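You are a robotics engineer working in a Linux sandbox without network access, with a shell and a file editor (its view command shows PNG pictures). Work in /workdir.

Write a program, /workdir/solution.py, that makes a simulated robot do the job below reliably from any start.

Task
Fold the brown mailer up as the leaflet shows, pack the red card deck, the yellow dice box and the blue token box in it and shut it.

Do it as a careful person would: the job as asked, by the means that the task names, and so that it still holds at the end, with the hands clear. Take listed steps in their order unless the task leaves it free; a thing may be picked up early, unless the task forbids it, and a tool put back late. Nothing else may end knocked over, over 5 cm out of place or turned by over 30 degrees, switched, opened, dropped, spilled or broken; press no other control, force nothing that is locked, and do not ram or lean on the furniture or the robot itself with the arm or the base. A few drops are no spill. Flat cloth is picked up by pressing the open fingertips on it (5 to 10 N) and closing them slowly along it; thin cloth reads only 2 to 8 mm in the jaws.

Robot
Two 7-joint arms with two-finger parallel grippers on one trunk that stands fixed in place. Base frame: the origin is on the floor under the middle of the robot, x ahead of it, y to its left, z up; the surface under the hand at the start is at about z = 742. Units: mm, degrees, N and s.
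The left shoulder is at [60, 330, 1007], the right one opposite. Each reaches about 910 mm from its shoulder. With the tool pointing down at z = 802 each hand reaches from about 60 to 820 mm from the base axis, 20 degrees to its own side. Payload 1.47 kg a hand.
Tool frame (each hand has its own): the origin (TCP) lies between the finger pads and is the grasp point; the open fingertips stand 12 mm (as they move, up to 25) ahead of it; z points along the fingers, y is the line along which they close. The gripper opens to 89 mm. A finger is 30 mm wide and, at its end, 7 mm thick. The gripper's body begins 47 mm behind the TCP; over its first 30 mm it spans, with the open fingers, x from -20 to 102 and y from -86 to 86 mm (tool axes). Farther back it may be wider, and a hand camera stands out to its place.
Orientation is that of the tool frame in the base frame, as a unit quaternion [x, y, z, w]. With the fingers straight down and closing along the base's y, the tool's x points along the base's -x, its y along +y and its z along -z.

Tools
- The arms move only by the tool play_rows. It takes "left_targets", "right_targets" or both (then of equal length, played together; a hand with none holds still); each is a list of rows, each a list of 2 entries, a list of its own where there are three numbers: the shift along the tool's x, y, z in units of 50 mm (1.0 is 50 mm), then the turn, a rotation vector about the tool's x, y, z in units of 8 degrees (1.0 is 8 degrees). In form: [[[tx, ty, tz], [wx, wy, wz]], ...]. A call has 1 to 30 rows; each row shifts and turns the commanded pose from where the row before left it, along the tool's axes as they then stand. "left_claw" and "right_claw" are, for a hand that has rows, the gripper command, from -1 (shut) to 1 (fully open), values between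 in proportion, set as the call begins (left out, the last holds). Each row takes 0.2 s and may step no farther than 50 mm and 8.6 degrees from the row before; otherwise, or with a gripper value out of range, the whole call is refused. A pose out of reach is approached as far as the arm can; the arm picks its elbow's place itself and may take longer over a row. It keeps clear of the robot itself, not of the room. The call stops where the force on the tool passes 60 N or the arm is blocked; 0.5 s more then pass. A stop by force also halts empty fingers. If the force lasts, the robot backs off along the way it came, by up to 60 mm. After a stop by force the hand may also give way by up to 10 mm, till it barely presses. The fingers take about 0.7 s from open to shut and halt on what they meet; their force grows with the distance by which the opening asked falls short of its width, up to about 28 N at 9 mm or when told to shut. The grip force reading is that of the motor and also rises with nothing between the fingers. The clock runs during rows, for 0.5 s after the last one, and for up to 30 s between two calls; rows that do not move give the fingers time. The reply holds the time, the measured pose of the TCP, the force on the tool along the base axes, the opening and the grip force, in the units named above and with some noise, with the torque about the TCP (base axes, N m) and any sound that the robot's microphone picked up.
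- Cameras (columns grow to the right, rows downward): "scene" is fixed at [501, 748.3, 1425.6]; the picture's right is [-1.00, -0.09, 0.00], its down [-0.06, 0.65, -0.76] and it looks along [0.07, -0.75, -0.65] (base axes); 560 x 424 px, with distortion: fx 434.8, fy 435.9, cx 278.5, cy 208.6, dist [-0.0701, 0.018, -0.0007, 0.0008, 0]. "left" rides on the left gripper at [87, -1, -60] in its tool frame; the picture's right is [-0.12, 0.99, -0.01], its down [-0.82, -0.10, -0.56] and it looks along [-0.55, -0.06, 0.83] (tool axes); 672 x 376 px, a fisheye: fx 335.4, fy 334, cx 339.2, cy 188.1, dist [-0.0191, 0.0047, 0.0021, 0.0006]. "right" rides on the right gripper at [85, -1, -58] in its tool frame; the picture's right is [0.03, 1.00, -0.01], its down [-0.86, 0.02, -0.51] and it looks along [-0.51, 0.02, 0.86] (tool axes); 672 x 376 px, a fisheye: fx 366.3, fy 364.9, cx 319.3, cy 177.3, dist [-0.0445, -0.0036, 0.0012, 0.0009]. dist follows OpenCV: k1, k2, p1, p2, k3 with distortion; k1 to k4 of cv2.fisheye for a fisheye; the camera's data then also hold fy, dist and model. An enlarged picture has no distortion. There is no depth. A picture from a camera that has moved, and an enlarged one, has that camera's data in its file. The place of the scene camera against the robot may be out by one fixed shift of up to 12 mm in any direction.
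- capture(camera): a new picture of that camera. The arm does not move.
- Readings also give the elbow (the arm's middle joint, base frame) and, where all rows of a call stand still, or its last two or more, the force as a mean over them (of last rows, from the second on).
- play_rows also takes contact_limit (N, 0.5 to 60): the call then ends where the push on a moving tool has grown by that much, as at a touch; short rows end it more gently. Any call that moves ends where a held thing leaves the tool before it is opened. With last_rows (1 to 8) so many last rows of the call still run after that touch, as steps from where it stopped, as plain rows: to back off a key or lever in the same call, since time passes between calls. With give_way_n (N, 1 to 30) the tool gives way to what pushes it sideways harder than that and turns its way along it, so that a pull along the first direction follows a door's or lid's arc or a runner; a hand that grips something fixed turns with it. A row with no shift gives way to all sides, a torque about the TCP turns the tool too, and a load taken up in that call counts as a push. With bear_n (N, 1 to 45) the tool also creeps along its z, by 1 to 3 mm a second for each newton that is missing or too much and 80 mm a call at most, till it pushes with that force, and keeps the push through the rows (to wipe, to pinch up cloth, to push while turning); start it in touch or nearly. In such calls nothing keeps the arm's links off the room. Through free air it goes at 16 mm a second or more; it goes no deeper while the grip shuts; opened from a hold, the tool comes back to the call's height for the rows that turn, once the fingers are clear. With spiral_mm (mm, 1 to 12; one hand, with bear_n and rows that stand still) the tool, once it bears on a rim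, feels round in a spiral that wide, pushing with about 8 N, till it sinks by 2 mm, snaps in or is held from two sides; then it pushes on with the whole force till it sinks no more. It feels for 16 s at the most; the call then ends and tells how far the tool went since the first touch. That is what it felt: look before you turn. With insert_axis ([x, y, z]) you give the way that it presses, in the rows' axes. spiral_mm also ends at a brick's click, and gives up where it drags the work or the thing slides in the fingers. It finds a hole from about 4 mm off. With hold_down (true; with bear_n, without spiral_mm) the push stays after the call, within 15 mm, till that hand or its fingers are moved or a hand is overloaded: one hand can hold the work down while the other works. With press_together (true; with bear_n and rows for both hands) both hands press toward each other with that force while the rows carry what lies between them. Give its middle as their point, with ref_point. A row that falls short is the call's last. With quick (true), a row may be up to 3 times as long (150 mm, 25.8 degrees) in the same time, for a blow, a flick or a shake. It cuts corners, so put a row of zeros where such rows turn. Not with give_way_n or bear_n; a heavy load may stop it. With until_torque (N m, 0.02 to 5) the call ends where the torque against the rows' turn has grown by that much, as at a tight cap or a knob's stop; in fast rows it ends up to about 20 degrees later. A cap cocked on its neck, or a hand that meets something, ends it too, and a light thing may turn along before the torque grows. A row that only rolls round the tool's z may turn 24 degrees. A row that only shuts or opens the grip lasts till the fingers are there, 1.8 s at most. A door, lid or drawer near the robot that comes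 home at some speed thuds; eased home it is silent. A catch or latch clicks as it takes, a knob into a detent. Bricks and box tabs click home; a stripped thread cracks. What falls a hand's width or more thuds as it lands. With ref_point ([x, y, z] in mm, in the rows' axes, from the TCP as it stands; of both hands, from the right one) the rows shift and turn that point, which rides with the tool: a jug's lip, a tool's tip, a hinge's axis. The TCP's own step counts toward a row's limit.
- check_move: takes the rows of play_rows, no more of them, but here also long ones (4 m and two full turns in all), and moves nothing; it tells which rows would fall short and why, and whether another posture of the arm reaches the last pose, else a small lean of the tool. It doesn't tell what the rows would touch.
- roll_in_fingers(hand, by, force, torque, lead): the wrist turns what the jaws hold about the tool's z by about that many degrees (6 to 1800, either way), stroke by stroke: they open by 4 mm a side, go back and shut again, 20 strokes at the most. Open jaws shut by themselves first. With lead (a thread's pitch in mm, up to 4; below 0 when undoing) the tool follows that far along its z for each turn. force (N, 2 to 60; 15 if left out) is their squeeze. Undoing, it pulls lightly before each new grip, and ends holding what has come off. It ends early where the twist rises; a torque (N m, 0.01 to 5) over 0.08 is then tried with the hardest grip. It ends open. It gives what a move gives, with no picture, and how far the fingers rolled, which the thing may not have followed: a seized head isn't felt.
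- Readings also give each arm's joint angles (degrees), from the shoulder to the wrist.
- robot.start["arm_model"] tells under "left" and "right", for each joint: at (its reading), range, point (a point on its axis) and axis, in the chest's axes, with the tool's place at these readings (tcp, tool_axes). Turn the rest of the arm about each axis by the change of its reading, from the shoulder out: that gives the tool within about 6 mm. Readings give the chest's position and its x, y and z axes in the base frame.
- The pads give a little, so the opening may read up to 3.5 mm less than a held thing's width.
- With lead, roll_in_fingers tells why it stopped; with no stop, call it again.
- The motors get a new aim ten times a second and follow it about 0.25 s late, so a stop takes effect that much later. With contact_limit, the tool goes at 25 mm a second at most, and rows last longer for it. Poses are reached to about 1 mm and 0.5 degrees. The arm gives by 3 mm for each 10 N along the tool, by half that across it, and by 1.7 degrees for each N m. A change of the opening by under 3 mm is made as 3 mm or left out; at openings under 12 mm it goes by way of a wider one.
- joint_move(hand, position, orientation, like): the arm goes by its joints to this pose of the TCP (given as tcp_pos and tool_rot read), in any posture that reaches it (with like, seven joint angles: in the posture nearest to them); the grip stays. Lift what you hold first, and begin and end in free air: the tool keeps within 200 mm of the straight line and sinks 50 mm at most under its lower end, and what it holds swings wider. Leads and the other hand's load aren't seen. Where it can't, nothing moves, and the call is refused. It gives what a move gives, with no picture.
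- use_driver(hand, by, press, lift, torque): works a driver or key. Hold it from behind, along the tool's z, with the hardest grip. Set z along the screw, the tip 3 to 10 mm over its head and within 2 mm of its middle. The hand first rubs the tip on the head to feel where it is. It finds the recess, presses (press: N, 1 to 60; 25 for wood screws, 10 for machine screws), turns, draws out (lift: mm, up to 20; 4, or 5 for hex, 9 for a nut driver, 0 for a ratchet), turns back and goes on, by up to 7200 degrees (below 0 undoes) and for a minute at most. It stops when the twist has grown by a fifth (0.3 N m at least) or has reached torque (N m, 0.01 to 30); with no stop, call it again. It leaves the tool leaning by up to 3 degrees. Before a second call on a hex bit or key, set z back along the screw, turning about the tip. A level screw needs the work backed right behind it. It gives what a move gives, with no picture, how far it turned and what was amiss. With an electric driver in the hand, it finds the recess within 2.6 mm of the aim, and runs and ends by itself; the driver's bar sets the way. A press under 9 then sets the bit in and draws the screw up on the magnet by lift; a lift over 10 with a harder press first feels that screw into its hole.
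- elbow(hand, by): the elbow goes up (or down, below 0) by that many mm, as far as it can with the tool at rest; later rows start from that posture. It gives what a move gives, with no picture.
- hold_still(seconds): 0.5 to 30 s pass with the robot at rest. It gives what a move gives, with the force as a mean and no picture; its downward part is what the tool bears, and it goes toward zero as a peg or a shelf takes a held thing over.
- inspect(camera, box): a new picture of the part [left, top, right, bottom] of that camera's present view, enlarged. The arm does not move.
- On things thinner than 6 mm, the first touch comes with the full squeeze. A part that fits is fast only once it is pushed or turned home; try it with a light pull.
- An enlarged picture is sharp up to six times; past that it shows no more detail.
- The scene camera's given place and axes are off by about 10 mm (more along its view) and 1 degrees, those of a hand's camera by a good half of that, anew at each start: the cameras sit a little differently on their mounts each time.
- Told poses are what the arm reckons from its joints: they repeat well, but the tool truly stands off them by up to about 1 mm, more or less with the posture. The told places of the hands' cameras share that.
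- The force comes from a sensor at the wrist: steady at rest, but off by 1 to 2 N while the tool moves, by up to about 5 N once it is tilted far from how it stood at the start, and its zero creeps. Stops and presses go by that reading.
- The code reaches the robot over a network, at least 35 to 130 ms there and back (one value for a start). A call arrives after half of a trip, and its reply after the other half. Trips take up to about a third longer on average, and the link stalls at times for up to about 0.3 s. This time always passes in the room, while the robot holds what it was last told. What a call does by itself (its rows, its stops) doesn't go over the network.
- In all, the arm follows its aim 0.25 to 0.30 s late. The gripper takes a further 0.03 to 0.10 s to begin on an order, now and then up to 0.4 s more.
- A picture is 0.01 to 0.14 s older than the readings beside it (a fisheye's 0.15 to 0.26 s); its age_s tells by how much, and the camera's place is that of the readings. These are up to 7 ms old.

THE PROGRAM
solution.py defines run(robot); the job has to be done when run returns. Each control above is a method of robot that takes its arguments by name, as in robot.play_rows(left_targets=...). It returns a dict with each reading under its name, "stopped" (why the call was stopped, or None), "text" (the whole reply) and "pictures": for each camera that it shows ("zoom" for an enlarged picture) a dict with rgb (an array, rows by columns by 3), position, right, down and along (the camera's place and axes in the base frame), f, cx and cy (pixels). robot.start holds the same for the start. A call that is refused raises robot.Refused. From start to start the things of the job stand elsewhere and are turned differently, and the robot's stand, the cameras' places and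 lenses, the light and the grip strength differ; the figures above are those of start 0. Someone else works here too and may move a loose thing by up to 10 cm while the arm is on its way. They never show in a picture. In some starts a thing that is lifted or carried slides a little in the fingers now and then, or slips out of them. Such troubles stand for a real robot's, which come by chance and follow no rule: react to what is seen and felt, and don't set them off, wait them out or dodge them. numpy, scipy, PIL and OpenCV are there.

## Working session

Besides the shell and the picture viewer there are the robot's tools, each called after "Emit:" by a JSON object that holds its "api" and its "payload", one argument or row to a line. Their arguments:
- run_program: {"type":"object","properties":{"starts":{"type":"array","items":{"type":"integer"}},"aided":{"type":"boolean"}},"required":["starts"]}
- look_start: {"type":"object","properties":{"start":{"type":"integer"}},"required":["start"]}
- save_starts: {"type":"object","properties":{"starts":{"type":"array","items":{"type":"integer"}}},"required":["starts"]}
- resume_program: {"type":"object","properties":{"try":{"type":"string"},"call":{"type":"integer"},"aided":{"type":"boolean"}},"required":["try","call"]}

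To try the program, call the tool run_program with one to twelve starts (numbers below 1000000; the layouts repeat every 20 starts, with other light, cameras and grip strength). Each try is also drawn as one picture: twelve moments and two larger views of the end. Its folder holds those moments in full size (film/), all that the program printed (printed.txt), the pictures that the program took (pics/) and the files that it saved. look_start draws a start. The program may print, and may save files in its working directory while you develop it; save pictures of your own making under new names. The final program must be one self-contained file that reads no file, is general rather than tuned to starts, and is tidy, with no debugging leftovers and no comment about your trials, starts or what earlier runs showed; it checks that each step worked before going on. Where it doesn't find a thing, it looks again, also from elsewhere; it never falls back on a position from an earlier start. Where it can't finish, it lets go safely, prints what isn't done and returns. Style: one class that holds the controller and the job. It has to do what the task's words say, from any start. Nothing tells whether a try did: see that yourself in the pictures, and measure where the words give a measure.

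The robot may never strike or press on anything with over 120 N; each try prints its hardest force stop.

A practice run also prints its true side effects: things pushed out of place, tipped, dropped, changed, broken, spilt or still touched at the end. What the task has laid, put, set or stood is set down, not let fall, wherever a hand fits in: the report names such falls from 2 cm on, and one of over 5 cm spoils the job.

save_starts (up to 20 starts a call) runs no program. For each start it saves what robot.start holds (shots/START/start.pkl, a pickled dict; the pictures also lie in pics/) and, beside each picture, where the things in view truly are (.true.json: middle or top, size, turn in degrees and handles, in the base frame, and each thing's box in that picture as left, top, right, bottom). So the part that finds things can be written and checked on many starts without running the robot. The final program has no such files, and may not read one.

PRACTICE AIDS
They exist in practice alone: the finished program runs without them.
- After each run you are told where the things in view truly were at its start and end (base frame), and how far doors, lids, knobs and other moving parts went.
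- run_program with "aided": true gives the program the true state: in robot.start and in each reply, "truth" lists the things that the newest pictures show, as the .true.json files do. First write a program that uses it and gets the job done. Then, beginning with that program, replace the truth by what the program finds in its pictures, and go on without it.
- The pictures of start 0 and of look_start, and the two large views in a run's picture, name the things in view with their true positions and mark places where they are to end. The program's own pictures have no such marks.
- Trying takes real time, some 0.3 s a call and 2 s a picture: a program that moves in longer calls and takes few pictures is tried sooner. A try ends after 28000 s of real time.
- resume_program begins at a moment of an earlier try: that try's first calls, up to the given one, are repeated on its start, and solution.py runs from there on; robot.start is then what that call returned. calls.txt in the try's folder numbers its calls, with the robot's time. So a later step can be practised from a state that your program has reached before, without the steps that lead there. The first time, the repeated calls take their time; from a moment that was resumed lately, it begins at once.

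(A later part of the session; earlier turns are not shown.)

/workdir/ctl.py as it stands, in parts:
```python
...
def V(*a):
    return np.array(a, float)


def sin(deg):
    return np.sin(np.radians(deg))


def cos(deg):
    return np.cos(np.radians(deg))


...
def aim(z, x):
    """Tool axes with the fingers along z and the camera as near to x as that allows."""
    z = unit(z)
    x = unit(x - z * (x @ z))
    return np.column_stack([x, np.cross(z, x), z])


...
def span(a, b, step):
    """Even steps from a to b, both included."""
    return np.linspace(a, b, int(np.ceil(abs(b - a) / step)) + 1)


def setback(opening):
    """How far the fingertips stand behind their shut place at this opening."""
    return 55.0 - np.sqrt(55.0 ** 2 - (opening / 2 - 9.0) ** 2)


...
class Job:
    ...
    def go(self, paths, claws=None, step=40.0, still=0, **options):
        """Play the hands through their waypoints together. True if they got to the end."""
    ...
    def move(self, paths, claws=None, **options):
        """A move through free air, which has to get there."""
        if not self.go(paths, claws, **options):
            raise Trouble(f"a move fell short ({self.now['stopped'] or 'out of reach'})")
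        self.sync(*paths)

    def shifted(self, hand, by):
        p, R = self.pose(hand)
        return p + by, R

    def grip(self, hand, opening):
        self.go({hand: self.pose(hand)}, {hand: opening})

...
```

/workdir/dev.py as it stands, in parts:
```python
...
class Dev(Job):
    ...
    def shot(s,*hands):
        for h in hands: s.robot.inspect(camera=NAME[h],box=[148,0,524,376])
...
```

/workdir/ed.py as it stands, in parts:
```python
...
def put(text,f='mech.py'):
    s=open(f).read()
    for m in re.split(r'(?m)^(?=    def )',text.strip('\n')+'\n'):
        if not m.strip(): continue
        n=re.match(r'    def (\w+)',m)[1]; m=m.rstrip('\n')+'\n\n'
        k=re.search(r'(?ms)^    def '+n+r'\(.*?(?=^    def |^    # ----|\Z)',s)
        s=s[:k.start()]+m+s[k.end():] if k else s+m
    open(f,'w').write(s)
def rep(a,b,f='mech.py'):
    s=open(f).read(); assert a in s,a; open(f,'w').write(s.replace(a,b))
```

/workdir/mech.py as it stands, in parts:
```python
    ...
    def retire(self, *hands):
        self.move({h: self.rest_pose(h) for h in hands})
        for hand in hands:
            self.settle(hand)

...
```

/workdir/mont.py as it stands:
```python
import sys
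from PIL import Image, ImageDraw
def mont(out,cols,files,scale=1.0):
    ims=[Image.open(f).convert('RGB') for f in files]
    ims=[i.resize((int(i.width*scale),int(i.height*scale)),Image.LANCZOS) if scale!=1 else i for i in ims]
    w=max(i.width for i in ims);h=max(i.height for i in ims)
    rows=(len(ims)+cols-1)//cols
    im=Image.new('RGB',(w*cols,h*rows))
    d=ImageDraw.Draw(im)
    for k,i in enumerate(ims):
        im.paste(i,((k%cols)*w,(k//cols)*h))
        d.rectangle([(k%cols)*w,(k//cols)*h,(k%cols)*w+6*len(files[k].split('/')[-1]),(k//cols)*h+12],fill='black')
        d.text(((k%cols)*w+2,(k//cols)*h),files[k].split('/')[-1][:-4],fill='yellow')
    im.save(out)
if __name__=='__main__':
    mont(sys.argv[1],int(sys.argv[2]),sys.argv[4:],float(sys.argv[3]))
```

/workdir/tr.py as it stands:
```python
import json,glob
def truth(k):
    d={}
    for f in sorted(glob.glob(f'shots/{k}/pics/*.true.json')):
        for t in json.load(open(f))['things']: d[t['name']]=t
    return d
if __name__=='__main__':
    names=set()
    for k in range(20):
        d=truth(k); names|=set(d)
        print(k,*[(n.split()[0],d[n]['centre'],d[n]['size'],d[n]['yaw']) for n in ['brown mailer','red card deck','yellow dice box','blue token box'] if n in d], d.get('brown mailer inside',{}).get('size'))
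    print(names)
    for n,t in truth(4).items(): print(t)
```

```bash
cd /workdir && cat mech.py && cat dev.py && cat build.py && cat ed.py
```

```text
    def rest_pose(self, hand):
        return self.local(V(440, hand * 280, 920), aim(-Z, X - hand * Y))

    def settle(self, hand):
        """Bring the arm to its rest pose with the elbow out, where the wrist turns freely."""
        if np.abs(self.read(hand, 'joint angles') - POSTURE).max() > 15:
            p, R = self.rest_pose(hand)
            self.now = self.robot.joint_move(hand=NAME[hand], position=(self.origin + self.axes @ (p - R @ TIP)).tolist(),
                                             orientation=Rot.from_matrix(self.axes @ R).as_quat().tolist(), like=POSTURE)
            self.sync(hand)

    def retire(self, *hands):
        self.move({h: self.rest_pose(h) for h in hands})
        for hand in hands:
            self.settle(hand)

    def elbow(self, hand, height):
        """Swing the elbow to this height over the shoulder."""
        by = self.now['chest position'][2] + height - self.read(hand, 'elbow')[2]
        if abs(by) > 15:
            self.now = self.robot.elbow(hand=NAME[hand], by=float(by))
            self.sync(hand)

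    # ---- the job

    def ready(self):
        for hand in (LEFT, RIGHT):
            self.settle(hand)

    def drag(self):
        x, a = self.edge
        F = turn(Z, a)
        goal = V(x, 0, self.table) + F @ V(self.W / 2 + self.H - 50, 0, 0)
        hand = RIGHT
        R = aim(-Z, -hand * Y)
        p = V(0, hand * (self.L / 2 + self.H / 2), 3 - setback(80))
        self.move({hand: [(p + 60 * Z, R), (p + 4 * Z, R)]}, {hand: 80})
        self.bear(hand, 14)
        self.rep('on', hand)
        p, R = self.pose(hand)
        p, R = self.local(goal + F @ p, F @ R)
        self.go({hand: (p, R)}, step=10, bear_n=14, still=3)
        self.sync(hand)
        self.rep('dragged', hand)
        print(p, Rot.from_matrix(self.pose(hand)[1] @ R.T).as_rotvec(degrees=True))
        self.move({hand: self.shifted(hand, 40 * Z)})
        self.retire(hand)
        self.look()
        print(self.origin, goal)

    def hold_flat(self, hand, x, y, opening):
        """Pin the blank under two spread fingertips."""
        R = aim(-Z, X)
        p = V(x, y, 3 - setback(opening))
        self.move({hand: (p + 25 * Z, R)}, {hand: opening})
        self.go({hand: (p + 3 * Z, R)}, step=8)
        self.bear(hand, 25)

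    def lid_arc(self, hand, a):
        r = self.H + self.W + 32
        off = 8 + 24 * max(cos(a), 0) + 6 * max(-cos(a), 0)
        p = V(self.W / 2 + r * cos(a) + off * sin(a), hand * (self.L / 2 - 38), max(17, 1.5 + r * sin(a) - off * cos(a)))
        return p, turn(Z, hand * np.interp(a, [20, 150], [10, -25])) @ lean(hand, -hand * Y, out=np.interp(a, [20, 150], [60, 50]))

    def front_arc(self, hand, a):
        near = 25
        R = lean(hand, -hand * Y, out=20, near=near)
        up = np.interp(a, [90 - near - 5, 90 - near + 5], [18, 0])
        r = self.H - 18 + up
        p = V(-self.W / 2 - r * cos(a) - 1.5 * sin(a), hand * 35, 1.5 + r * sin(a) - 1.5 * cos(a))
        return p + R @ V(12, hand * 7, up), R

    def front_wall(self, hand, far):
        self.elbow(hand, 130)
        R = lean(-hand, hand * Y, out=25, near=5)
        self.move({-hand: (V(-15, -hand * 150, 110), R)})
        self.pin(-hand, self.W / 2 - 28, -hand * 45, R, 28)
        self.rep('pinned', -hand)
        p, R = self.front_arc(hand, 0)
        self.move({hand: [(p + V(-12, 0, 70), R), (p + V(-12, 0, -6), R)]}, {hand: 0})
        self.go({hand: [(p - 6 * Z, R)] + [self.front_arc(hand, a) for a in span(0, 40, 5)]}, still=2)
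        self.rep('40', hand)
        self.go({hand: [self.front_arc(hand, a) for a in span(45, far, 8)]}, still=2)
        self.wait(5)
        self.rep('far', hand); self.joints()
        self.go({hand: [self.front_arc(hand, a) for a in span(far, 60, 10)]})
        self.move({hand: self.shifted(hand, V(-20, 0, 100)),
                   -hand: [self.shifted(-hand, V(-25, 0, 90)), self.shifted(-hand, V(-50, -hand * 150, 120))]})
        self.retire(hand, -hand)
        self.rep('free', hand)

    def back_wall(self, hand, far):
        other = -hand
        R = aim(-Z, X)
        p = V(-self.W / 2 - self.H + 8 - 15, other * 45, 3)
        q, Q = self.lid_arc(hand, 0)
        out = hand * 45 * Y
        self.elbow(other, 130)
        self.move({other: [(p + 30 * Z, R), (p + 3 * Z, R)], hand: [(q + 2 * out + 100 * Z, Q), (q + out, Q)]}, {other: 0, hand: 0})
        self.go({other: (p - 10 * Z, R)}, step=3, still=2)
        self.rep('lever', other)
        self.move({hand: (q, Q)}, step=20)
        self.move({other: [(p + z * Z, R) for z in (-6, -2, 30)]})
        self.rep('rests', hand)
        self.pin(other, -25, other * 30, R)
        self.rep('pinned', other)
        self.go({hand: [self.lid_arc(hand, a) for a in span(10, 66, 6)]}, still=10)
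        self.rep('66', hand)
        self.go({hand: [self.lid_arc(hand, a) for a in span(60, 32, 8)]})
        self.move({other: self.shifted(other, 30 * Z)})
        self.rep('loose', hand)
        self.pin(other, 15, other * (self.L / 2 + 2 * self.H - 25), lean(other, X, out=15))
        self.rep('side', other)
        self.go({hand: [self.lid_arc(hand, a) for a in span(35, far, 7)]}, still=2)
        self.wait(5)
        self.rep('far', hand); self.joints(); self.zoom()
        self.go({hand: [self.lid_arc(hand, a) for a in span(far, 65, 8)]})
        self.move({hand: self.shifted(hand, hand * 130 * Y), other: self.shifted(other, V(0, other * 20, 100))})
        self.retire(hand, other)
        self.zoom(half=50); self.rep('free', hand)

    def hold_front(self, hand):
        """Pinch the front wall from above, near this hand's end."""
        R = lean(hand, -hand * Y, out=30)
        p = V(-self.W / 2, hand * (self.L / 2 - 55), self.H - 22)
        self.move({hand: [(p - 70 * R[:, 2] - 5 * X, R), (p - 5 * X, R)]}, {hand: 40})
        self.go({hand: (p, R)}, {hand: 0}, still=2)
        self.rep('pinched', hand)

    def let_go(self, hand):
        self.grip(hand, 30)
        self.move({hand: self.shifted(hand, -70 * self.pose(hand)[1][:, 2])})
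        self.retire(hand)

    def carry_box(self, hand, x, y, a):
        p, R = self.pose(hand)
        self.origin, self.axes = V(x, y, self.table), turn(Z, a)
        self.move({hand: (p, R)}, step=15)

    def ear_arc(self, hand, end, a):
        out = np.interp(a, [50, 120], [45, 20])
        R = lean(hand, -X, out=out, near=np.interp(a, [30, 90], [0, 8]) if end > 0 else 0)
        along = hand * cos(a) * Y - end * sin(a) * X
        normal = end * cos(a) * X + hand * sin(a) * Y
        clear = 1.5 + 14 * abs(normal @ R[:, 0]) + 7 * abs(normal @ R[:, 1])
        hinge = V(end * self.W / 2, hand * (self.L / 2 - 3.3), np.interp(a, [50, 120], [13, 24]))
        return hinge + (0.45 * self.W - 16) * along + clear * normal, R

    def ear(self, hand, end, far):
        p, R = self.ear_arc(hand, end, -12)
        self.move({hand: [(p + V(0, hand * 70, 70), R), (p + hand * 30 * Y, R), (p, R)]}, {hand: 0})
        self.go({hand: [self.ear_arc(hand, end, a) for a in span(-5, 30, 8)]}, still=2)
        self.rep('30', hand, -hand)
        self.go({hand: [self.ear_arc(hand, end, a) for a in span(38, 90, 8)]}, still=2)
        self.rep('90', hand)
        self.go({hand: [self.ear_arc(hand, end, a) for a in span(98, far, 8)]})
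        self.wait(5)
        self.rep('far', hand, -hand)
        p, R = self.ear_arc(hand, end, 70)
        self.move({hand: [self.ear_arc(hand, end, a) for a in span(far, 70, 15)] + [(p + V(0, hand * 60, 60), R)]})
        self.rep('free', hand)

    def side_arc(self, hand, a):
        R = lean(hand, -X, out=np.interp(a, [35, 85], [45, 0]))
        up = np.interp(a, [30, 45], [18, 0])
        r = 2 * self.H + 6 - 18 + up
        p = V(-5, hand * (self.L / 2 + r * cos(a) + 1.5 * sin(a)), 1.5 + r * sin(a) - 1.5 * cos(a))
        return p + R @ V(0, hand * 7, up), R

    def roll_arc(self, hand, b, opening, r):
        face = self.L / 2 - np.interp(b, [0, 90, 180], [-8.5, -3, 8.2]) - r * sin(b)
        z = self.H + np.interp(b, [0, 90, 180], [8, 3, 1.5]) + r * cos(b)
        return V(-5, hand * (face + opening / 2), z - setback(opening)), aim(-Z, -X)

    def side_wall(self, hand):
        other = -hand
        p, R = self.side_arc(hand, 10)
        held = self.pose(other)
        self.move({hand: [(p + V(0, hand * 30, 60), R), (p + hand * 30 * Y, R)], other: self.shifted(other, 50 * Z)}, {hand: 0}, step=25)
        self.move({hand: (p, R)})
        self.go({other: held}, step=12)
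        self.rep('down', hand, other)
        self.go({hand: [self.side_arc(hand, a) for a in span(15, 85, 6)]}, still=2)
        self.rep('85', hand, other)

    def pin(self, hand, x, y, R, newtons=22):
        """Hold the card down under the shut fingertips."""
        low = 12 * abs(R[2, 0]) + 7 * abs(R[2, 1])
        p = V(x, y, 3 + low)
        self.move({hand: [(p + z * Z, R) for z in (45, 20, 10, 3)]}, {hand: 0})
        self.bear(hand, newtons)

    def roll(self, hand):
        other = -hand
        r = self.H - 22
        self.move({hand: [self.roll_arc(hand, -40, 50, r), self.shifted(hand, V(0, hand * 70, -45))]}, {hand: 50})
        self.go({hand: [self.roll_arc(hand, b, 50, 14) for b in span(-10, 95, 12)]}, still=10)
        self.rep('strip', hand, other); self.shot(1, -1); self.zoom(half=50)
        self.move({hand: [self.roll_arc(hand, b, 50, 14) for b in (60, 20)] + [self.shifted(hand, V(0, hand * 60, 15)), self.roll_arc(hand, -40, 50, r + 10)]})
        self.rep('back', hand, other)
        for b0, b1 in ((-10, 40), (50, 90), (100, 120)):
            self.go({hand: [self.roll_arc(hand, b, 50, r) for b in span(b0, b1, 10)]}, still=2)
            self.rep(f'b{b1}', hand)
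        for b, opening in ((140, 38), (158, 26)):
            self.go({hand: self.roll_arc(hand, b, opening, r)}, {hand: opening}, still=2)
            self.rep(f'b{b}', hand)
        self.go({hand: self.roll_arc(hand, 180, 10, r)}, {hand: 0}, still=4)
        self.shot(1, -1); self.zoom(half=50); self.rep('shut', hand, other); return
        self.grip(hand, 30)
        self.move({hand: self.shifted(hand, 80 * Z)})
        self.rep('free', hand)
        self.retire(hand)


np.set_printoptions(precision=1,suppress=True,linewidth=200)
class Spy:
    def __init__(s,robot):
        s.robot=robot; s.Refused=robot.Refused; s.truth={}; s.fresh={}; s.n=0; s.start=robot.start; s.note(s.start)
        if 'left_tcp_pos' not in s.start: s.start=s.hold_still(seconds=0.5)
    def note(s,r):
        s.fresh={t['name'].replace('brown mailer ',''):t for t in r.get('truth',[])}; s.truth.update(s.fresh)
    def __getattr__(s,name):
        def f(**kw):
            r=getattr(s.robot,name)(**kw); s.n+=1; s.note(r)
            if name in('play_rows','joint_move','hold_still'):
                extra=[l[:260] for l in r['text'].split('\n') if not l.startswith(('left_','right_','time','chest','left joints','right joints','stops so'))]
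                if extra: print('   #',s.n,extra)
            return r
        return f
class Dev(Job):
    def setup(s):
        s.__dict__.update(DIMS); s.angle={}
        s.true_frame()
    def true_frame(s):
        m=s.robot.truth.get('brown mailer')
        if 'brown mailer' not in s.robot.fresh:
            s.robot.capture(camera='scene'); m=s.robot.truth['brown mailer']
        s.axes=turn(Z,m['yaw']+90); s.origin=V(*m['centre'][:2],s.table)
    def look(s,*a,**k):
        s.true_frame()
    def ang(s):
        sh=lambda n:''.join(w[0] for w in n.split()).upper(); F=s.robot.fresh; m=F.get('brown mailer')
        return ' '.join(f"{sh(n)}={t['now']:.0f}" for n,t in sorted(F.items()) if 'now' in t and abs(t['now'])>0.5)+(f" M={s.axes.T@(V(*m['centre'])-s.origin)} {m['yaw']+90} t{m['tilt']}" if m else '')
    def rep(s,tag,*hands):
        print(f"[{s.robot.n} {s.now['time']:.0f}s]",tag,*[f"{NAME[h][0]}:{s.tip(h)} f{s.force(h)} o{s.read(h,'opening'):.0f}" for h in hands],s.ang())
    def shot(s,*hands):
        for h in hands: s.robot.inspect(camera=NAME[h],box=[148,0,524,376])
    def joints(s):
        print('   joints',s.read(LEFT,'joint angles'),s.read(RIGHT,'joint angles'))
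    def zoom(s,p=(0,0,40),half=90):
        c=SCENE; d=s.origin+s.axes@V(*p)-c['position']; u=c['cx']+c['f']*(d@c['right'])/(d@c['along']); v=c['cy']+c['f']*(d@c['down'])/(d@c['along'])
        s.robot.inspect(camera='scene',box=[int(max(0,u-half)),int(max(0,v-half*.75)),int(min(560,u+half)),int(min(424,v+half*.75))])
def run(robot):
    s=self=Dev(Spy(robot))
    try:
        for st in STEPS:
            print('==',st,'after call',s.robot.n); exec(st if st.startswith(('s.','print')) else 's.'+st+('' if '(' in st else '()'),globals(),{'s':s})
    except Trouble as e:
        print('TROUBLE',e); s.rep('at',LEFT,RIGHT); s.joints(); s.zoom()
import sys,pickle,numpy as np
from tr import truth
k=int(sys.argv[1]); d=truth(k); m=d['brown mailer']; L,W=m['size'][:2]
a=np.radians(m['yaw']+90); c=np.array(m['centre'][:2]); eu=np.array([-np.sin(a),np.cos(a)])
H=np.mean([abs((np.array(d[n]['pivot'][:2])-c)@eu)-L/2 for n in d if n.endswith('wall top')])
EDGE={13:(369,4.3),1:(430,2.9),5:(388,3)}
sc=pickle.load(open(f'shots/{k}/start.pkl','rb'))['pictures']['scene']
head=f"DIMS={dict(L=L,W=W,H=round(float(H),1),table=m['foot_top_z'][0],edge=EDGE.get(k))}\nSCENE={ {n:np.array(sc[n]).tolist() for n in ('position','right','down','along','f','cx','cy')} }\nSTEPS={sys.argv[2:]}\n"
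open('solution.py','w').write(head+open('ctl.py').read()+open('mech.py').read()+open('dev.py').read()); print(head.split('\n')[0])
compile(open('solution.py').read(),'solution.py','exec')
"""ed.sub(file, name, text): replace method(s) by name; text may hold several methods"""
import re
def put(text,f='mech.py'):
    s=open(f).read()
    for m in re.split(r'(?m)^(?=    def )',text.strip('\n')+'\n'):
        if not m.strip(): continue
        n=re.match(r'    def (\w+)',m)[1]; m=m.rstrip('\n')+'\n\n'
        k=re.search(r'(?ms)^    def '+n+r'\(.*?(?=^    def |^    # ----|\Z)',s)
        s=s[:k.start()]+m+s[k.end():] if k else s+m
    open(f,'w').write(s)
def rep(a,b,f='mech.py'):
    s=open(f).read(); assert a in s,a; open(f,'w').write(s.replace(a,b))
```

```bash
cd /workdir && ls runs | tail -5; ls runs/024_start13 runs/024_start13/pics; cat runs/024_start13/printed.txt | cut -c1-330; ls v | tail -20
```

```text
020_start13
021_start13
022_start13
023_start13
024_start13
runs/024_start13:
calls.txt
film
film.png
pics
printed.txt
solution.py

runs/024_start13/pics:
084_zoom.json
084_zoom.png
085_zoom.json
085_zoom.png
086_zoom.json
086_zoom.png
095_zoom.json
095_zoom.png
096_zoom.json
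096_zoom.png
097_zoom.json
097_zoom.png
== roll(-1) after call 0
[2 153s] strip r:[  -6.4 -118.9   66.7] f[0.9 0.5 5.1] o51 l:[-57.5  50.3  47.6] f[-0.8  1.8  1.9] o3 BW=70 FW=90 RBE=89 RFE=90 RIW=16 ROW=87 RWT=56 M=[0. 0. 2.] 0.0 t1
[6 155s] back r:[  -6.9 -176.1  112.5] f[ 0.1 -0.4 -0.7] o50 l:[-57.4  49.7  47.5] f[-0.1  0.1  1.2] o3 BW=70 FW=90 RBE=84 RFE=90 RIW=7 ROW=60 RWT=30 M=[ 0. -1.  2.] 0.0 t1
[7 157s] b40 r:[  -5.  -110.2  104.2] f[ 0.1 -0.6  0.5] o50 BW=70 FW=90 RBE=87 RFE=90 RIW=11 ROW=84 RWT=43 M=[0. 0. 2.] 0.0 t1
[8 159s] b90 r:[ -4.9 -90.3  67.5] f[-0.4  0.   2.4] o50 BW=70 FW=90 L=7 RBE=94 RFE=90 RIW=34 ROW=88 RWT=62 M=[ 0. -1.  2.] 0.0 t1
[9 161s] b120 r:[ -5.2 -92.6  45.1] f[-0.1  0.3  3.9] o50 BW=70 FW=90 L=7 RBE=94 RFE=90 RIW=81 ROW=90 RWT=46 M=[ 0. -1.  2.] 0.0 t1
[10 163s] b140 r:[ -4.8 -91.3  40.2] f[-1.8  0.6 13.8] o40 BW=70 FW=89 L=7 RBE=92 RFE=90 RIW=100 ROW=90 RWT=37 M=[ 0. -1.  2.] 0.0 t0
[11 164s] b158 r:[ -4.7 -94.6  41. ] f[-5.9 -4.2 26.5] o31 BW=70 FW=89 RBE=92 RFE=90 RIW=107 ROW=90 RWT=34 M=[ 0. -1.  2.] 0.0 t0
[15 165s] shut r:[ -4.6 -96.   40.8] f[-4.3  3.8 29.5] o30 l:[-57.4  49.7  47.4] f[ 1.  -0.8 -1.3] o3 BW=70 FW=89 RBE=89 RFE=90 RIW=110 ROW=89 RWT=33 M=[ 0. -1.  2.] 0.0 t1
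a.png
b.png
c.png
sc0.png
sc1.png
sc2.png
sc3.png
```

```bash
cd /workdir && python3 -c "
from tr import truth
import json
d=truth(13)
for n,t in d.items(): print(n, {k:v for k,v in t.items() if k not in ('name','box')})
"
```

```text
brown mailer {'centre': [457.0, 5.0, 735.0], 'size': [216.0, 115.0, 3.0], 'yaw': -78.0, 'tilt': 0, 'foot_top_z': [734.0, 737.0]}
red card deck {'centre': [532.0, -316.0, 742.0], 'size': [93.0, 60.0, 17.0], 'yaw': 134.0, 'tilt': 0, 'foot_top_z': [734.0, 750.0]}
brown mailer inside {'top': [461.0, 6.0, 737.0], 'size': [172.0, 88.0], 'yaw': -78.0}
yellow dice box {'centre': [571.0, 452.0, 742.0], 'size': [88.0, 38.0, 16.0], 'yaw': 62.0, 'tilt': 0, 'foot_top_z': [734.0, 749.0]}
blue token box {'centre': [725.0, -213.0, 742.0], 'size': [69.0, 48.0, 17.0], 'yaw': 17.0, 'tilt': 0, 'foot_top_z': [734.0, 751.0]}
brown mailer left inner wall {'centre': [412.0, 214.0, 735.0], 'handles': [[407.0, 239.0, 735.0]], 'moves': 'turns', 'axis': [0.98, 0.21, 0.0], 'pivot': [419.0, 182.0, 735.0], 'now': 0.0, 'shut_open': [90.0, 0.0]}
brown mailer left wall top {'centre': [420.0, 179.0, 735.0], 'moves': 'turns', 'axis': [0.98, 0.21, 0.0], 'pivot': [421.0, 176.0, 735.0], 'now': 0.0, 'shut_open': [90.0, 0.0]}
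brown mailer left outer wall {'centre': [427.0, 143.0, 735.0], 'moves': 'turns', 'axis': [0.98, 0.21, 0.0], 'pivot': [435.0, 110.0, 735.0], 'now': -0.0, 'shut_open': [90.0, 0.0]}
brown mailer left back ear {'centre': [517.0, 151.0, 735.0], 'handles': [[510.0, 169.0, 735.0]], 'moves': 'turns', 'axis': [0.98, 0.21, 0.0], 'pivot': [525.0, 126.0, 735.0], 'now': 0.0, 'shut_open': [90.0, 0.0]}
brown mailer left front ear {'centre': [342.0, 113.0, 735.0], 'handles': [[341.0, 133.0, 735.0]], 'moves': 'turns', 'axis': [0.98, 0.21, 0.0], 'pivot': [346.0, 88.0, 735.0], 'now': -0.0, 'shut_open': [90.0, 0.0]}
brown mailer right front ear {'centre': [397.0, -141.0, 735.0], 'handles': [[404.0, -160.0, 735.0]], 'moves': 'turns', 'axis': [-0.98, -0.21, 0.0], 'pivot': [390.0, -117.0, 735.0], 'now': -0.0, 'shut_open': [90.0, 0.0]}
brown mailer right inner wall {'centre': [502.0, -205.0, 735.0], 'handles': [[507.0, -230.0, 735.0]], 'moves': 'turns', 'axis': [-0.98, -0.21, 0.0], 'pivot': [495.0, -173.0, 735.0], 'now': 0.0, 'shut_open': [90.0, 0.0]}
brown mailer right wall top {'centre': [494.0, -170.0, 735.0], 'moves': 'turns', 'axis': [-0.98, -0.21, 0.0], 'pivot': [494.0, -166.0, 735.0], 'now': 0.0, 'shut_open': [90.0, 0.0]}
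brown mailer left lid wing {'centre': [608.0, 161.0, 735.0], 'handles': [[613.0, 188.0, 735.0]], 'moves': 'turns', 'axis': [0.98, 0.21, 0.0], 'pivot': [611.0, 137.0, 735.0], 'now': 0.0, 'shut_open': [90.0, 0.0]}
brown mailer right outer wall {'centre': [487.0, -134.0, 735.0], 'moves': 'turns', 'axis': [-0.98, -0.21, 0.0], 'pivot': [480.0, -101.0, 735.0], 'now': -0.0, 'shut_open': [90.0, 0.0]}
brown mailer back wall {'centre': [546.0, 24.0, 735.0], 'moves': 'turns', 'axis': [0.21, -0.98, 0.0], 'pivot': [513.0, 17.0, 735.0], 'now': -0.0, 'shut_open': [90.0, 0.0]}
```

```bash
cd /workdir && python3 mont.py v/a.png 2 1.0 runs/024_start13/pics/095_zoom.png runs/024_start13/pics/096_zoom.png
```

```text
(no output)
```

View /workdir/v/a.png

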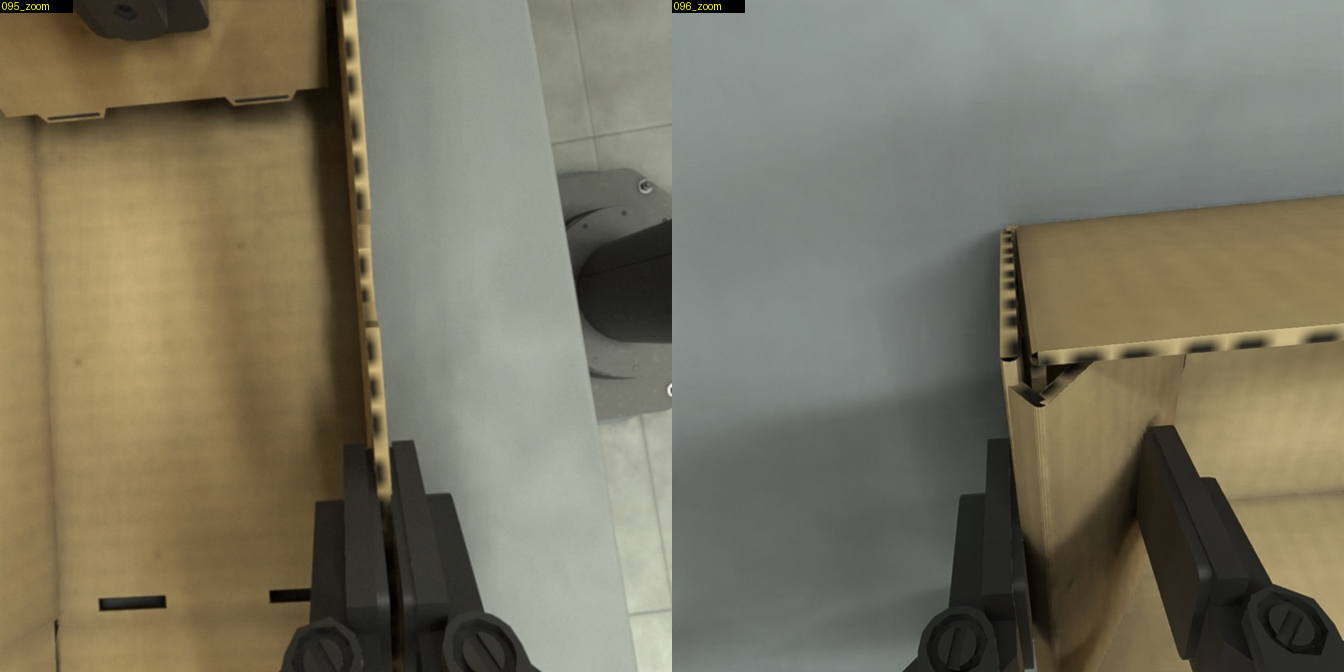

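```bash
cd /workdir
python3 - <<'E'
from ed import *
put('''
    def roll_arc(self, hand, b, opening):
        r = np.interp(b, [60, 180], [26, 48])
        strip = np.interp(b, [0, 110], [0, 90])
        inboard = 6.7 * sin(strip) + r * sin(b) - 1.5 * cos(b)
        z = self.H + 1.5 + 6.7 * cos(strip) + r * cos(b) + 1.5 * sin(b)
        return V(-5, hand * (self.L / 2 - inboard + opening / 2), z - setback(opening)), aim(-Z, -X)

    def roll(self, hand):
        other = -hand
        self.move({hand: [self.shifted(hand, V(0, hand * 65, -10)), self.roll_arc(hand, -40, 50)]}, {hand: 50})
        for b0, b1 in ((-10, 40), (50, 90), (100, 120)):
            self.go({hand: [self.roll_arc(hand, b, 50) for b in span(b0, b1, 10)]}, still=2)
            self.rep(f'b{b1}', hand)
        for b, opening in ((135, 44), (150, 36), (165, 24)):
            self.go({hand: self.roll_arc(hand, b, opening)}, {hand: opening}, still=2)
            self.rep(f'b{b}', hand)
        self.go({hand: self.roll_arc(hand, 180, 10)}, {hand: 0}, still=4)
        self.rep('shut', hand, other); self.shot(1, -1)
        self.grip(hand, 30)
        self.move({hand: self.shifted(hand, 80 * Z)})
        self.rep('free', hand)
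        self.retire(hand)
''')
E
python3 build.py 13 "roll(-1)"
```

```text
DIMS={'L': 216.0, 'W': 115.0, 'H': 66.9, 'table': 734.0, 'edge': (369, 4.3)}
```

Emit:
{"api": "resume_program", "payload": {
  "try": "022_start13",
  "call": 60,
  "aided": true
}}

```text
start 13: the program ran to its end; ended at 168 s after 14 calls; force stops 0; side effects: order front is still touched; picture: runs/025_start13/film.png
truly, at the start (base frame, mm): brown mailer middle [457.0, 5.0, 735.0], turned -78.0 degrees; red card deck middle [532.0, -316.0, 742.0], turned 134.0 degrees; brown mailer inside top [461.0, 6.0, 737.0], turned -78.0 degrees; yellow dice box middle [571.0, 452.0, 742.0], turned 62.0 degrees; blue token box middle [725.0, -213.0, 742.0], turned 17.0 degrees; brown mailer left inner wall middle [412.0, 214.0, 735.0], turned to 0.0 degrees (shut 90.0, open 0.0); brown mailer left wall top middle [420.0, 179.0, 735.0], turned to 0.0 degrees (shut 90.0, open 0.0); brown mailer left outer wall middle [427.0, 143.0, 735.0], turned to -0.0 degrees (shut 90.0, open 0.0); brown mailer left back ear middle [517.0, 151.0, 735.0], turned to 0.0 degrees (shut 90.0, open 0.0); brown mailer left front ear middle [342.0, 113.0, 735.0], turned to -0.0 degrees (shut 90.0, open 0.0); brown mailer right front ear middle [397.0, -141.0, 735.0], turned to -0.0 degrees (shut 90.0, open 0.0); brown mailer right inner wall middle [502.0, -205.0, 735.0], turned to 0.0 degrees (shut 90.0, open 0.0); brown mailer right wall top middle [494.0, -170.0, 735.0], turned to 0.0 degrees (shut 90.0, open 0.0); brown mailer left lid wing middle [608.0, 161.0, 735.0], turned to 0.0 degrees (shut 90.0, open 0.0); brown mailer right outer wall middle [487.0, -134.0, 735.0], turned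 to -0.0 degrees (shut 90.0, open 0.0); brown mailer back wall middle [546.0, 24.0, 735.0], turned to -0.0 degrees (shut 90.0, open 0.0)
truly, at the end (base frame, mm): brown mailer middle [501.0, 33.0, 737.0], turned -90.0 degrees; red card deck middle [533.0, -287.0, 742.0], turned 134.0 degrees; brown mailer inside top [505.0, 33.0, 738.0], turned -90.0 degrees; yellow dice box middle [571.0, 452.0, 742.0], turned 62.0 degrees; blue token box middle [725.0, -213.0, 742.0], turned 17.0 degrees; brown mailer front wall middle [443.0, 33.0, 770.0], turned to 89.6 degrees (shut 90.0, open 0.0); brown mailer left front ear middle [443.0, 163.0, 767.0], turned to 0.0 degrees (shut 90.0, open 0.0); brown mailer left outer wall middle [501.0, 174.0, 735.0], turned to 0.8 degrees (shut 90.0, open 0.0); brown mailer left wall top middle [501.0, 211.0, 735.0], turned to 0.6 degrees (shut 90.0, open 0.0); brown mailer back wall middle [570.0, 33.0, 768.0], turned to 70.1 degrees (shut 90.0, open 0.0); brown mailer left back ear middle [570.0, 163.0, 765.0], turned to -1.2 degrees (shut 90.0, open 0.0); brown mailer left lid wing middle [594.0, 156.0, 852.0], turned to 0.3 degrees (shut 90.0, open 0.0); brown mailer lid middle [594.0, 34.0, 854.0], turned to 6.8 degrees (shut 90.0, open 0.0); brown mailer right front ear middle [469.0, -71.0, 770.0], turned to 90.0 degrees (shut 90.0, open 0.0); brown mailer left inner wall middle [501.0, 247.0, 736.0], turned to 0.2 degrees (shut 90.0, open 0.0); brown mailer right inner wall middle [501.0, -92.0, 817.0], turned to 62.2 degrees (shut 90.0, open 0.0)
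truly, parts that move: brown mailer left inner wall turns from 90 (shut) to 0 (open) degrees: 0 at the start, 0 to 0.2 on the way, 0.2 at the end; brown mailer left wall top turns from 90 (shut) to 0 (open) degrees: 0 at the start, 0 to 0.6 on the way, 0.6 at the end; brown mailer left outer wall turns from 90 (shut) to 0 (open) degrees: -0 at the start, -0 to 0.9 on the way, 0.8 at the end; brown mailer left back ear turns from 90 (shut) to 0 (open) degrees: 0 at the start, -1.2 to 0 on the way, -1.2 at the end; brown mailer left front ear turns from 90 (shut) to 0 (open) degrees: -0 at the start, -0 to -0 on the way, 0 at the end; brown mailer right front ear turns from 90 (shut) to 0 (open) degrees: -0 at the start, -0 to 90.1 on the way, 90 at the end; brown mailer right inner wall turns from 90 (shut) to 0 (open) degrees: 0 at the start, 0 to 109.1 on the way, 62.2 at the end; brown mailer right wall top turns from 90 (shut) to 0 (open) degrees: 0 at the start, 0 to 61.6 on the way, 29.7 at the end
== roll(-1) after call 0
[2 151s] b40 r:[  -5.5 -113.6   92.7] f[-0.1 -2.2  0.8] o50 BW=70 FW=90 RBE=93 RFE=90 RIW=13 ROW=90 RWT=30 M=[1. 0. 2.] 1.0 t1
[3 153s] b90 r:[ -5.4 -94.   70.9] f[-0.9 -0.3  2.8] o51 BW=70 FW=90 L=7 RBE=100 RFE=90 RIW=15 ROW=90 RWT=62 M=[1. 0. 2.] 1.0 t1
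[4 154s] b120 r:[ -5.2 -91.7  51.3] f[0.3 1.2 4.2] o52 BW=70 FW=89 L=7 RBE=91 RFE=90 RIW=58 ROW=88 RWT=54 M=[1. 0. 2.] 1.0 t1
[5 156s] b135 r:[ -5.1 -91.4  44.2] f[-0.9  0.1  8.5] o47 BW=70 FW=89 L=7 RBE=90 RFE=90 RIW=84 ROW=89 RWT=45 M=[1. 0. 2.] 1.0 t1
[6 158s] b150 r:[ -5.1 -93.1  43.5] f[-3.  -1.7 20.6] o43 BW=70 FW=89 RBE=89 RFE=90 RIW=102 ROW=89 RWT=35 M=[1. 0. 2.] 1.0 t1
[7 159s] b165 r:[ -4.9 -93.3  43.6] f[-3.4  0.5 29.8] o42 BW=70 FW=89 RBE=89 RFE=90 RIW=106 ROW=89 RWT=33 M=[1. 0. 2.] 1.0 t1
[8 160s] shut r:[ -4.8 -92.6  39.9] f[-3.   8.2 31.8] o44 l:[-57.5  49.5  47.8] f[ 1.3 -1.6  1.9] o3 BW=70 FW=89 RBE=89 RFE=90 RIW=108 ROW=89 RWT=32 M=[1. 0. 2.] 1.0 t1
   # 12 ['stopped in row 2 (right hand): the held thing left the tool; the commanded pose is now the measured one']
[13 164s] free r:[  -4.6 -104.7  100.5] f[ 0.1  0.3 -0.6] o31 FW=90 LOW=1 LWT=1 L=7 RBE=84 RFE=90 RIW=62 ROW=50 RWT=30 M=[ 0. -1.  3.] 0.0 t1
```

```bash
cd /workdir && for r in 019 020 022; do echo ---- $r; grep -v '^   #' runs/${r}_start13/printed.txt | cut -c1-220 | head -40; done
```

```text
---- 019
== front_wall(150) after call 0
   joints [ 26.2  28.7   9.6 118.1  -9.2  34.   51.4] [-112.1  -14.5  163.3  145.9 -170.7    8.3   30.8]
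[3 52s] 40 r:[-121.   -26.7   24. ] f[-4.8 -0.8 -3.6] o0 BW=18 FW=34 M=[ 2.8 -1.5  1. ] 10.0 t0
[5 62s] far r:[-37.3 -27.1  37.5] f[-2.5  0.8  1.9] o0 BW=18 FW=125 M=[ 3.6 -2.6  1. ] 10.0 t0
[8 63s] free r:[-47.8 -28.1  88.8] f[-0.2  0.7 -1.4] o0 BW=18 FW=75 M=[ 3.6 -2.6  1. ] 10.0 t0
== back_wall(150) after call 8
TROUBLE a move fell short (out of reach)
[13 74s] at l:[  1.7 219.5  -5. ] f[-6.8  5.8 30.8] o74 r:[  57.  -194.6  133.9] f[0.6 0.7 0.1] o0  M=[0. 0. 1.] 10.0 t0
   joints [ 15.8   8.9   1.8 148.7   0.   23.  117.6] [-175.2  -60.   155.2   74.  -107.9  -94.9   39.8]
---- 020
== ready after call 0
== drag after call 2
[4 13s] on l:[ 0.9 -1.3 -9.9] f[-2.4  3.8 15.9] o90  M=[ 0.8 -1.2  1. ] 12.0 t0
[5 14s] dragged l:[ -5.7   0.3 -11.3] f[ 4.4  0.7 18.1] o91  M=[-1.4 -1.7  1. ] 11.0 t0
[-10.7   1.7  -9.9] [-0.5 -0.3  0.6]
[456.   3. 734.] [445.2   5.7 734. ]
== back_wall_start(1) after call 7
[10 23s] lever r:[-130.7  -44.7   -4.7] f[-0.3  0.2  3.5] o0 BW=-1 FW=-4 M=[-2.9  0.6 19. ] 11.0 t11
[16 34s] 60 l:[180.9  70.4 176.4] f[0.8 0.1 0.1] o0 BW=50 FW=1 L=11 TF=3 M=[-11.3  -5.9   1. ] 9.0 t0
[20 43s] out l:[ 37.9 275.6 186. ] f[-0.1  0.1  0.1] o0  M=[-7.2 -5.7 21. ] 9.0 t20
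== front_wall(148,-1) after call 20
[26 55s] 40 r:[-121.3  -38.7   19.3] f[-14.3  -6.1  -0.2] o0 BW=17 FW=23 RFE=1 M=[ 1.2 -9.4  1. ] 12.0 t0
[28 64s] far r:[-28.4 -43.1  24. ] f[-4.7  0.1  9.6] o0 BW=17 FW=138 LFE=-6 RFE=-6 M=[  9.1 -10.9   1. ] 15.0 t0
   joints [-12.2  39.   46.8 117.  -44.2  42.2  73.7] [ -58.3   80.8   79.8  143.8 -113.4   51.5  -11.2]
[33 74s] free r:[ -69.8 -274.4  186.2] f[-0.4  0.4 -0.1] o0 FW=80 LFE=-1 RFE=-1 M=[  7.9 -11.7  19. ] 15.0 t18
== back_wall(150,1) after call 33
[40 92s] far l:[-131.9   41.4  115.8] f[ 1.1 -0.5  0.6] o70 FW=80 LFE=-1 LLW=2 L=7 RBE=-1 RFE=-1 RLW=-15 M=[-38.2 -18.8   1. ] 24.0 t0
   joints [-65.8  67.7  82.  153.7 -56.8  20.2 -36.5] [-42.3  48.2  61.4 116.8 -58.1  51.9  37.1]
[45 100s] free l:[ 50.3 284.9 185.5] f[-0.3 -0.1 -0.1] o70 LLW=2 RFE=-1 RLW=-15 M=[-37.9 -17.8   1. ] 24.0 t0
== s.look() after call 45
== hold_front(1) after call 45
[47 104s] pinched l:[-57.   53.7  45.3] f[-0.2  0.   0.2] o3 BW=58 FW=90 LFE=-1 LLW=2 L=-1 RFE=-1 M=[1.3 0.5 1. ] 24.0 t0
== carry_box(1,500,0,0) after call 47
== s.look() after call 48
== ear(-1,1,155) after call 48
[50 113s] 30 r:[  47.7 -135.3    9.8] f[ 2.1  0.7 -0.8] o0 l:[-58.2  53.5  45.5] f[-1.7  0.3  0.3] o3 FW=90 LFE=-1 RBE=45 RFE=-1 RLW=-15 M=[-2. -1.  2.] 0.0 t0
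[51 116s] 90 r:[  15.4 -103.8   16.5] f[ 0.3 -0.1 -0.7] o0 BW=72 FW=90 LFE=-1 RBE=100 RFE=-1 RLW=-15 M=[0. 1. 1.] 1.0 t0
[53 124s] far r:[ 19.8 -71.1  20.6] f[-0.6  0.  -0.5] o0 l:[-57.7  53.7  45.6] f[0.1 0.4 0.5] o3 BW=67 FW=89 LFE=-1 L=-1 RBE=141 RFE=-1 RLW=-15 M=[0. 0. 2.] 1.0 t0
[54 126s] free r:[  22.2 -179.2   73.6] f[ 0.1  0.7 -0.8] o0 FW=89 LFE=-1 RBE=82 RFE=-1 RLW=-15 M=[0. 0. 1.] 0.0 t0
== ear(-1,-1,155) after call 54
[56 131s] 30 r:[ -53.7 -143.3   13.4] f[-1.4  1.1 -0.3] o0 l:[-57.1  54.   45.8] f[ 1.9 -0.4  0.4] o3 BW=66 FW=89 LFE=-1 RBE=82 RFE=22 M=[2. 2. 2.] 1.0 t0
[57 133s] 90 r:[ -21.2 -112.2   20.2] f[-0.1 -0.6 -0.8] o0 BW=66 FW=89 LFE=-1 RBE=82 RFE=90 M=[1. 1. 2.] 1.0 t0
[59 141s] far r:[-26.9 -79.6  25.2] f[ 0.9 -0.1 -0.1] o0 l:[-58.   54.   45.7] f[-0.8  0.2  0.6] o3 BW=66 FW=90 LFE=-1 RBE=82 RFE=154 M=[0. 0. 2.] 0.0 t0
[60 144s] free r:[ -28.3 -187.7   76.9] f[ 0.3  0.1 -0.6] o0 BW=66 FW=90 LFE=-1 RBE=82 RFE=90 M=[0. 0. 2.] 0.0 t0
== retire(-1) after call 60
== s.zoom() after call 61
---- 022
== drag after call 0
[2 12s] on r:[   0.6 -140.7   -8. ] f[-2.2 -2.2 11.7] o82  M=[0. 0. 1.] 12.0 t0
[3 14s] dragged r:[ -27.2 -134.8   -8.6] f[ 3.9 -0.1 12.8] o82  M=[-6.2  4.4  1. ] 4.0 t0
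[ -31.6 -136.    -8. ] [-0.1 -1.7  0.1]
[450.   8. 734.] [443.2   5.6 734. ]
== back_wall(1,155) after call 6
[9 24s] lever r:[-131.6  -45.4   -6.4] f[-0.   0.9  2.1] o0 FW=-3 M=[-2.   0.1 15. ] 4.0 t9
[11 27s] rests l:[271.7  70.2  16.6] f[ 0.1 -0.   0.2] o0 FW=-1 M=[-7.5 -7.5  9. ] 2.0 t6
[13 30s] pinned r:[-25.1 -29.2   1.5] f[-2.7 -5.1 17.2] o0 BW=6 L=5 M=[-7.5 -7.5  1. ] 1.0 t0
[14 35s] 66 l:[159.5  69.8 189.5] f[ 0.9  2.8 -0.6] o0 BW=57 L=11 TF=3 M=[-5.5 -7.6  1. ] 0.0 t0
[16 38s] loose l:[253.3  69.5  90.7] f[-0.3 -0.2  0.1] o0 BW=28 L=2 TF=2 M=[-6.6 -8.6  1. ] 0.0 t0
[18 42s] side r:[  16.3 -216.2    1.8] f[-4.5 -2.3 16. ] o0 BW=28 L=2 TF=2 M=[-7.6 -8.5  1. ] 0.0 t0
[20 52s] far l:[-133.6   68.4  104.5] f[-0.6  5.   2.2] o0 L=21 RBE=-6 RFE=1 ROW=1 TF=2 M=[-21.9 -12.5   4. ] 5.0 t1
   joints [-80.4  86.1  84.1 152.7 -53.6  48.3 -56. ] [-67.3  62.2  75.2 131.8 -65.4  49.3  46.6]
[25 59s] free l:[  9.4 272.2 185.5] f[-0.1 -0.2  0.3] o0 LBE=-1 RBE=-1 RFE=1 M=[-23.  -13.4   1. ] 5.0 t0
== look after call 25
== front_wall(-1,150) after call 25
[29 66s] pinned l:[31.1 44.   8.3] f[-3.1  5.8 21. ] o0 BW=74 LBE=-1 L=9 RBE=-1 TF=2 M=[ 0.9 -1.1  1. ] 4.0 t0
[31 72s] 40 r:[-112.4  -17.8   27.1] f[-4.6 -1.  -3.6] o0 BW=74 FW=41 LBE=-1 L=8 RFE=1 M=[ 3.9 -1.3  1. ] 5.0 t0
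[33 81s] far r:[-29.6 -21.   36.7] f[-12.9  -2.4  17.5] o0 BW=72 FW=117 LBE=-1 L=8 RFE=1 M=[12.9 -2.1  1. ] 11.0 t0
   joints [-46.   58.5  67.9 132.8 -80.5  28.2  -7.4] [ -55.1   72.9   82.5  149.2 -116.2   52.1    6.6]
[37 89s] free r:[ -11.8 -272.8  186. ] f[-0.  -0.4  0.2] o0 LBE=-1 RBE=-1 RFE=1 M=[ 7.8 -2.7  1. ] 12.0 t0
== look after call 37
== hold_front(1) after call 37
[39 93s] pinched l:[-55.7  51.8  47.1] f[ 0.4 -0.4  5.3] o3 BW=71 FW=90 LBE=-1 L=8 RFE=1 TF=1 M=[ 2.  -0.4  1. ] 12.0 t0
== carry_box(1,500,30,0) after call 39
== s.look() after call 40
== ear(-1,1,155) after call 40
[42 102s] 30 r:[  48.8 -134.7   10.9] f[ 1.6  0.6 -0.5] o0 l:[-58.8  51.9  46.1] f[-1.3  1.1  5.7] o3 BW=82 FW=90 LBE=-1 RBE=42 RFE=1 M=[-2.  0.  1.] -1.0 t0
[43 104s] 90 r:[  16.3 -103.4   17.4] f[ 0.1 -0.3 -0.6] o0 BW=79 FW=90 LBE=-1 RBE=99 RFE=1 M=[1. 2. 1.] 1.0 t0
[45 112s] far r:[ 21.3 -70.1  22.1] f[-0.5 -0.1 -0.3] o0 l:[-57.8  51.4  45.8] f[0.2 0.8 3.5] o3 BW=71 FW=90 L=7 RBE=144 RFE=1 M=[0. 1. 1.] 1.0 t0
[46 115s] free r:[  23.  -179.5   74.1] f[-0.4  1.  -0.3] o0 BW=71 FW=90 RBE=84 RFE=1 M=[0. 0. 1.] 0.0 t0
== ear(-1,-1,155) after call 46
[48 119s] 30 r:[ -53.9 -144.3   13.2] f[-1.1  0.8 -0.5] o0 l:[-57.2  51.4  45.8] f[1.2 0.2 3.2] o3 BW=71 FW=89 LBE=-1 RBE=84 RFE=24 M=[2. 1. 1.] 1.0 t0
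[49 122s] 90 r:[ -21.6 -112.9   19.4] f[ 0.  -0.6 -0.1] o0 BW=71 FW=89 RBE=84 RFE=89 M=[1. 1. 1.] 1.0 t0
[51 130s] far r:[-27.2 -79.9  23.9] f[ 0.7 -0.2 -0.3] o0 l:[-58.1  50.9  45.9] f[-0.6  0.7  3.3] o3 BW=71 FW=90 RBE=84 RFE=154 M=[-1.  0.  1.] 0.0 t0
[52 132s] free r:[ -28.1 -187.9   75.9] f[0.2 0.1 0.1] o0 BW=71 FW=90 RBE=84 RFE=90 M=[0. 0. 1.] 0.0 t0
== retire(-1) after call 52
== s.zoom() after call 53
== side_wall(-1) after call 54
```

```bash
cd /workdir && python3 mont.py v/a.png 2 1.0 runs/025_start13/pics/*zoom.png
```

```text
(no output)
```

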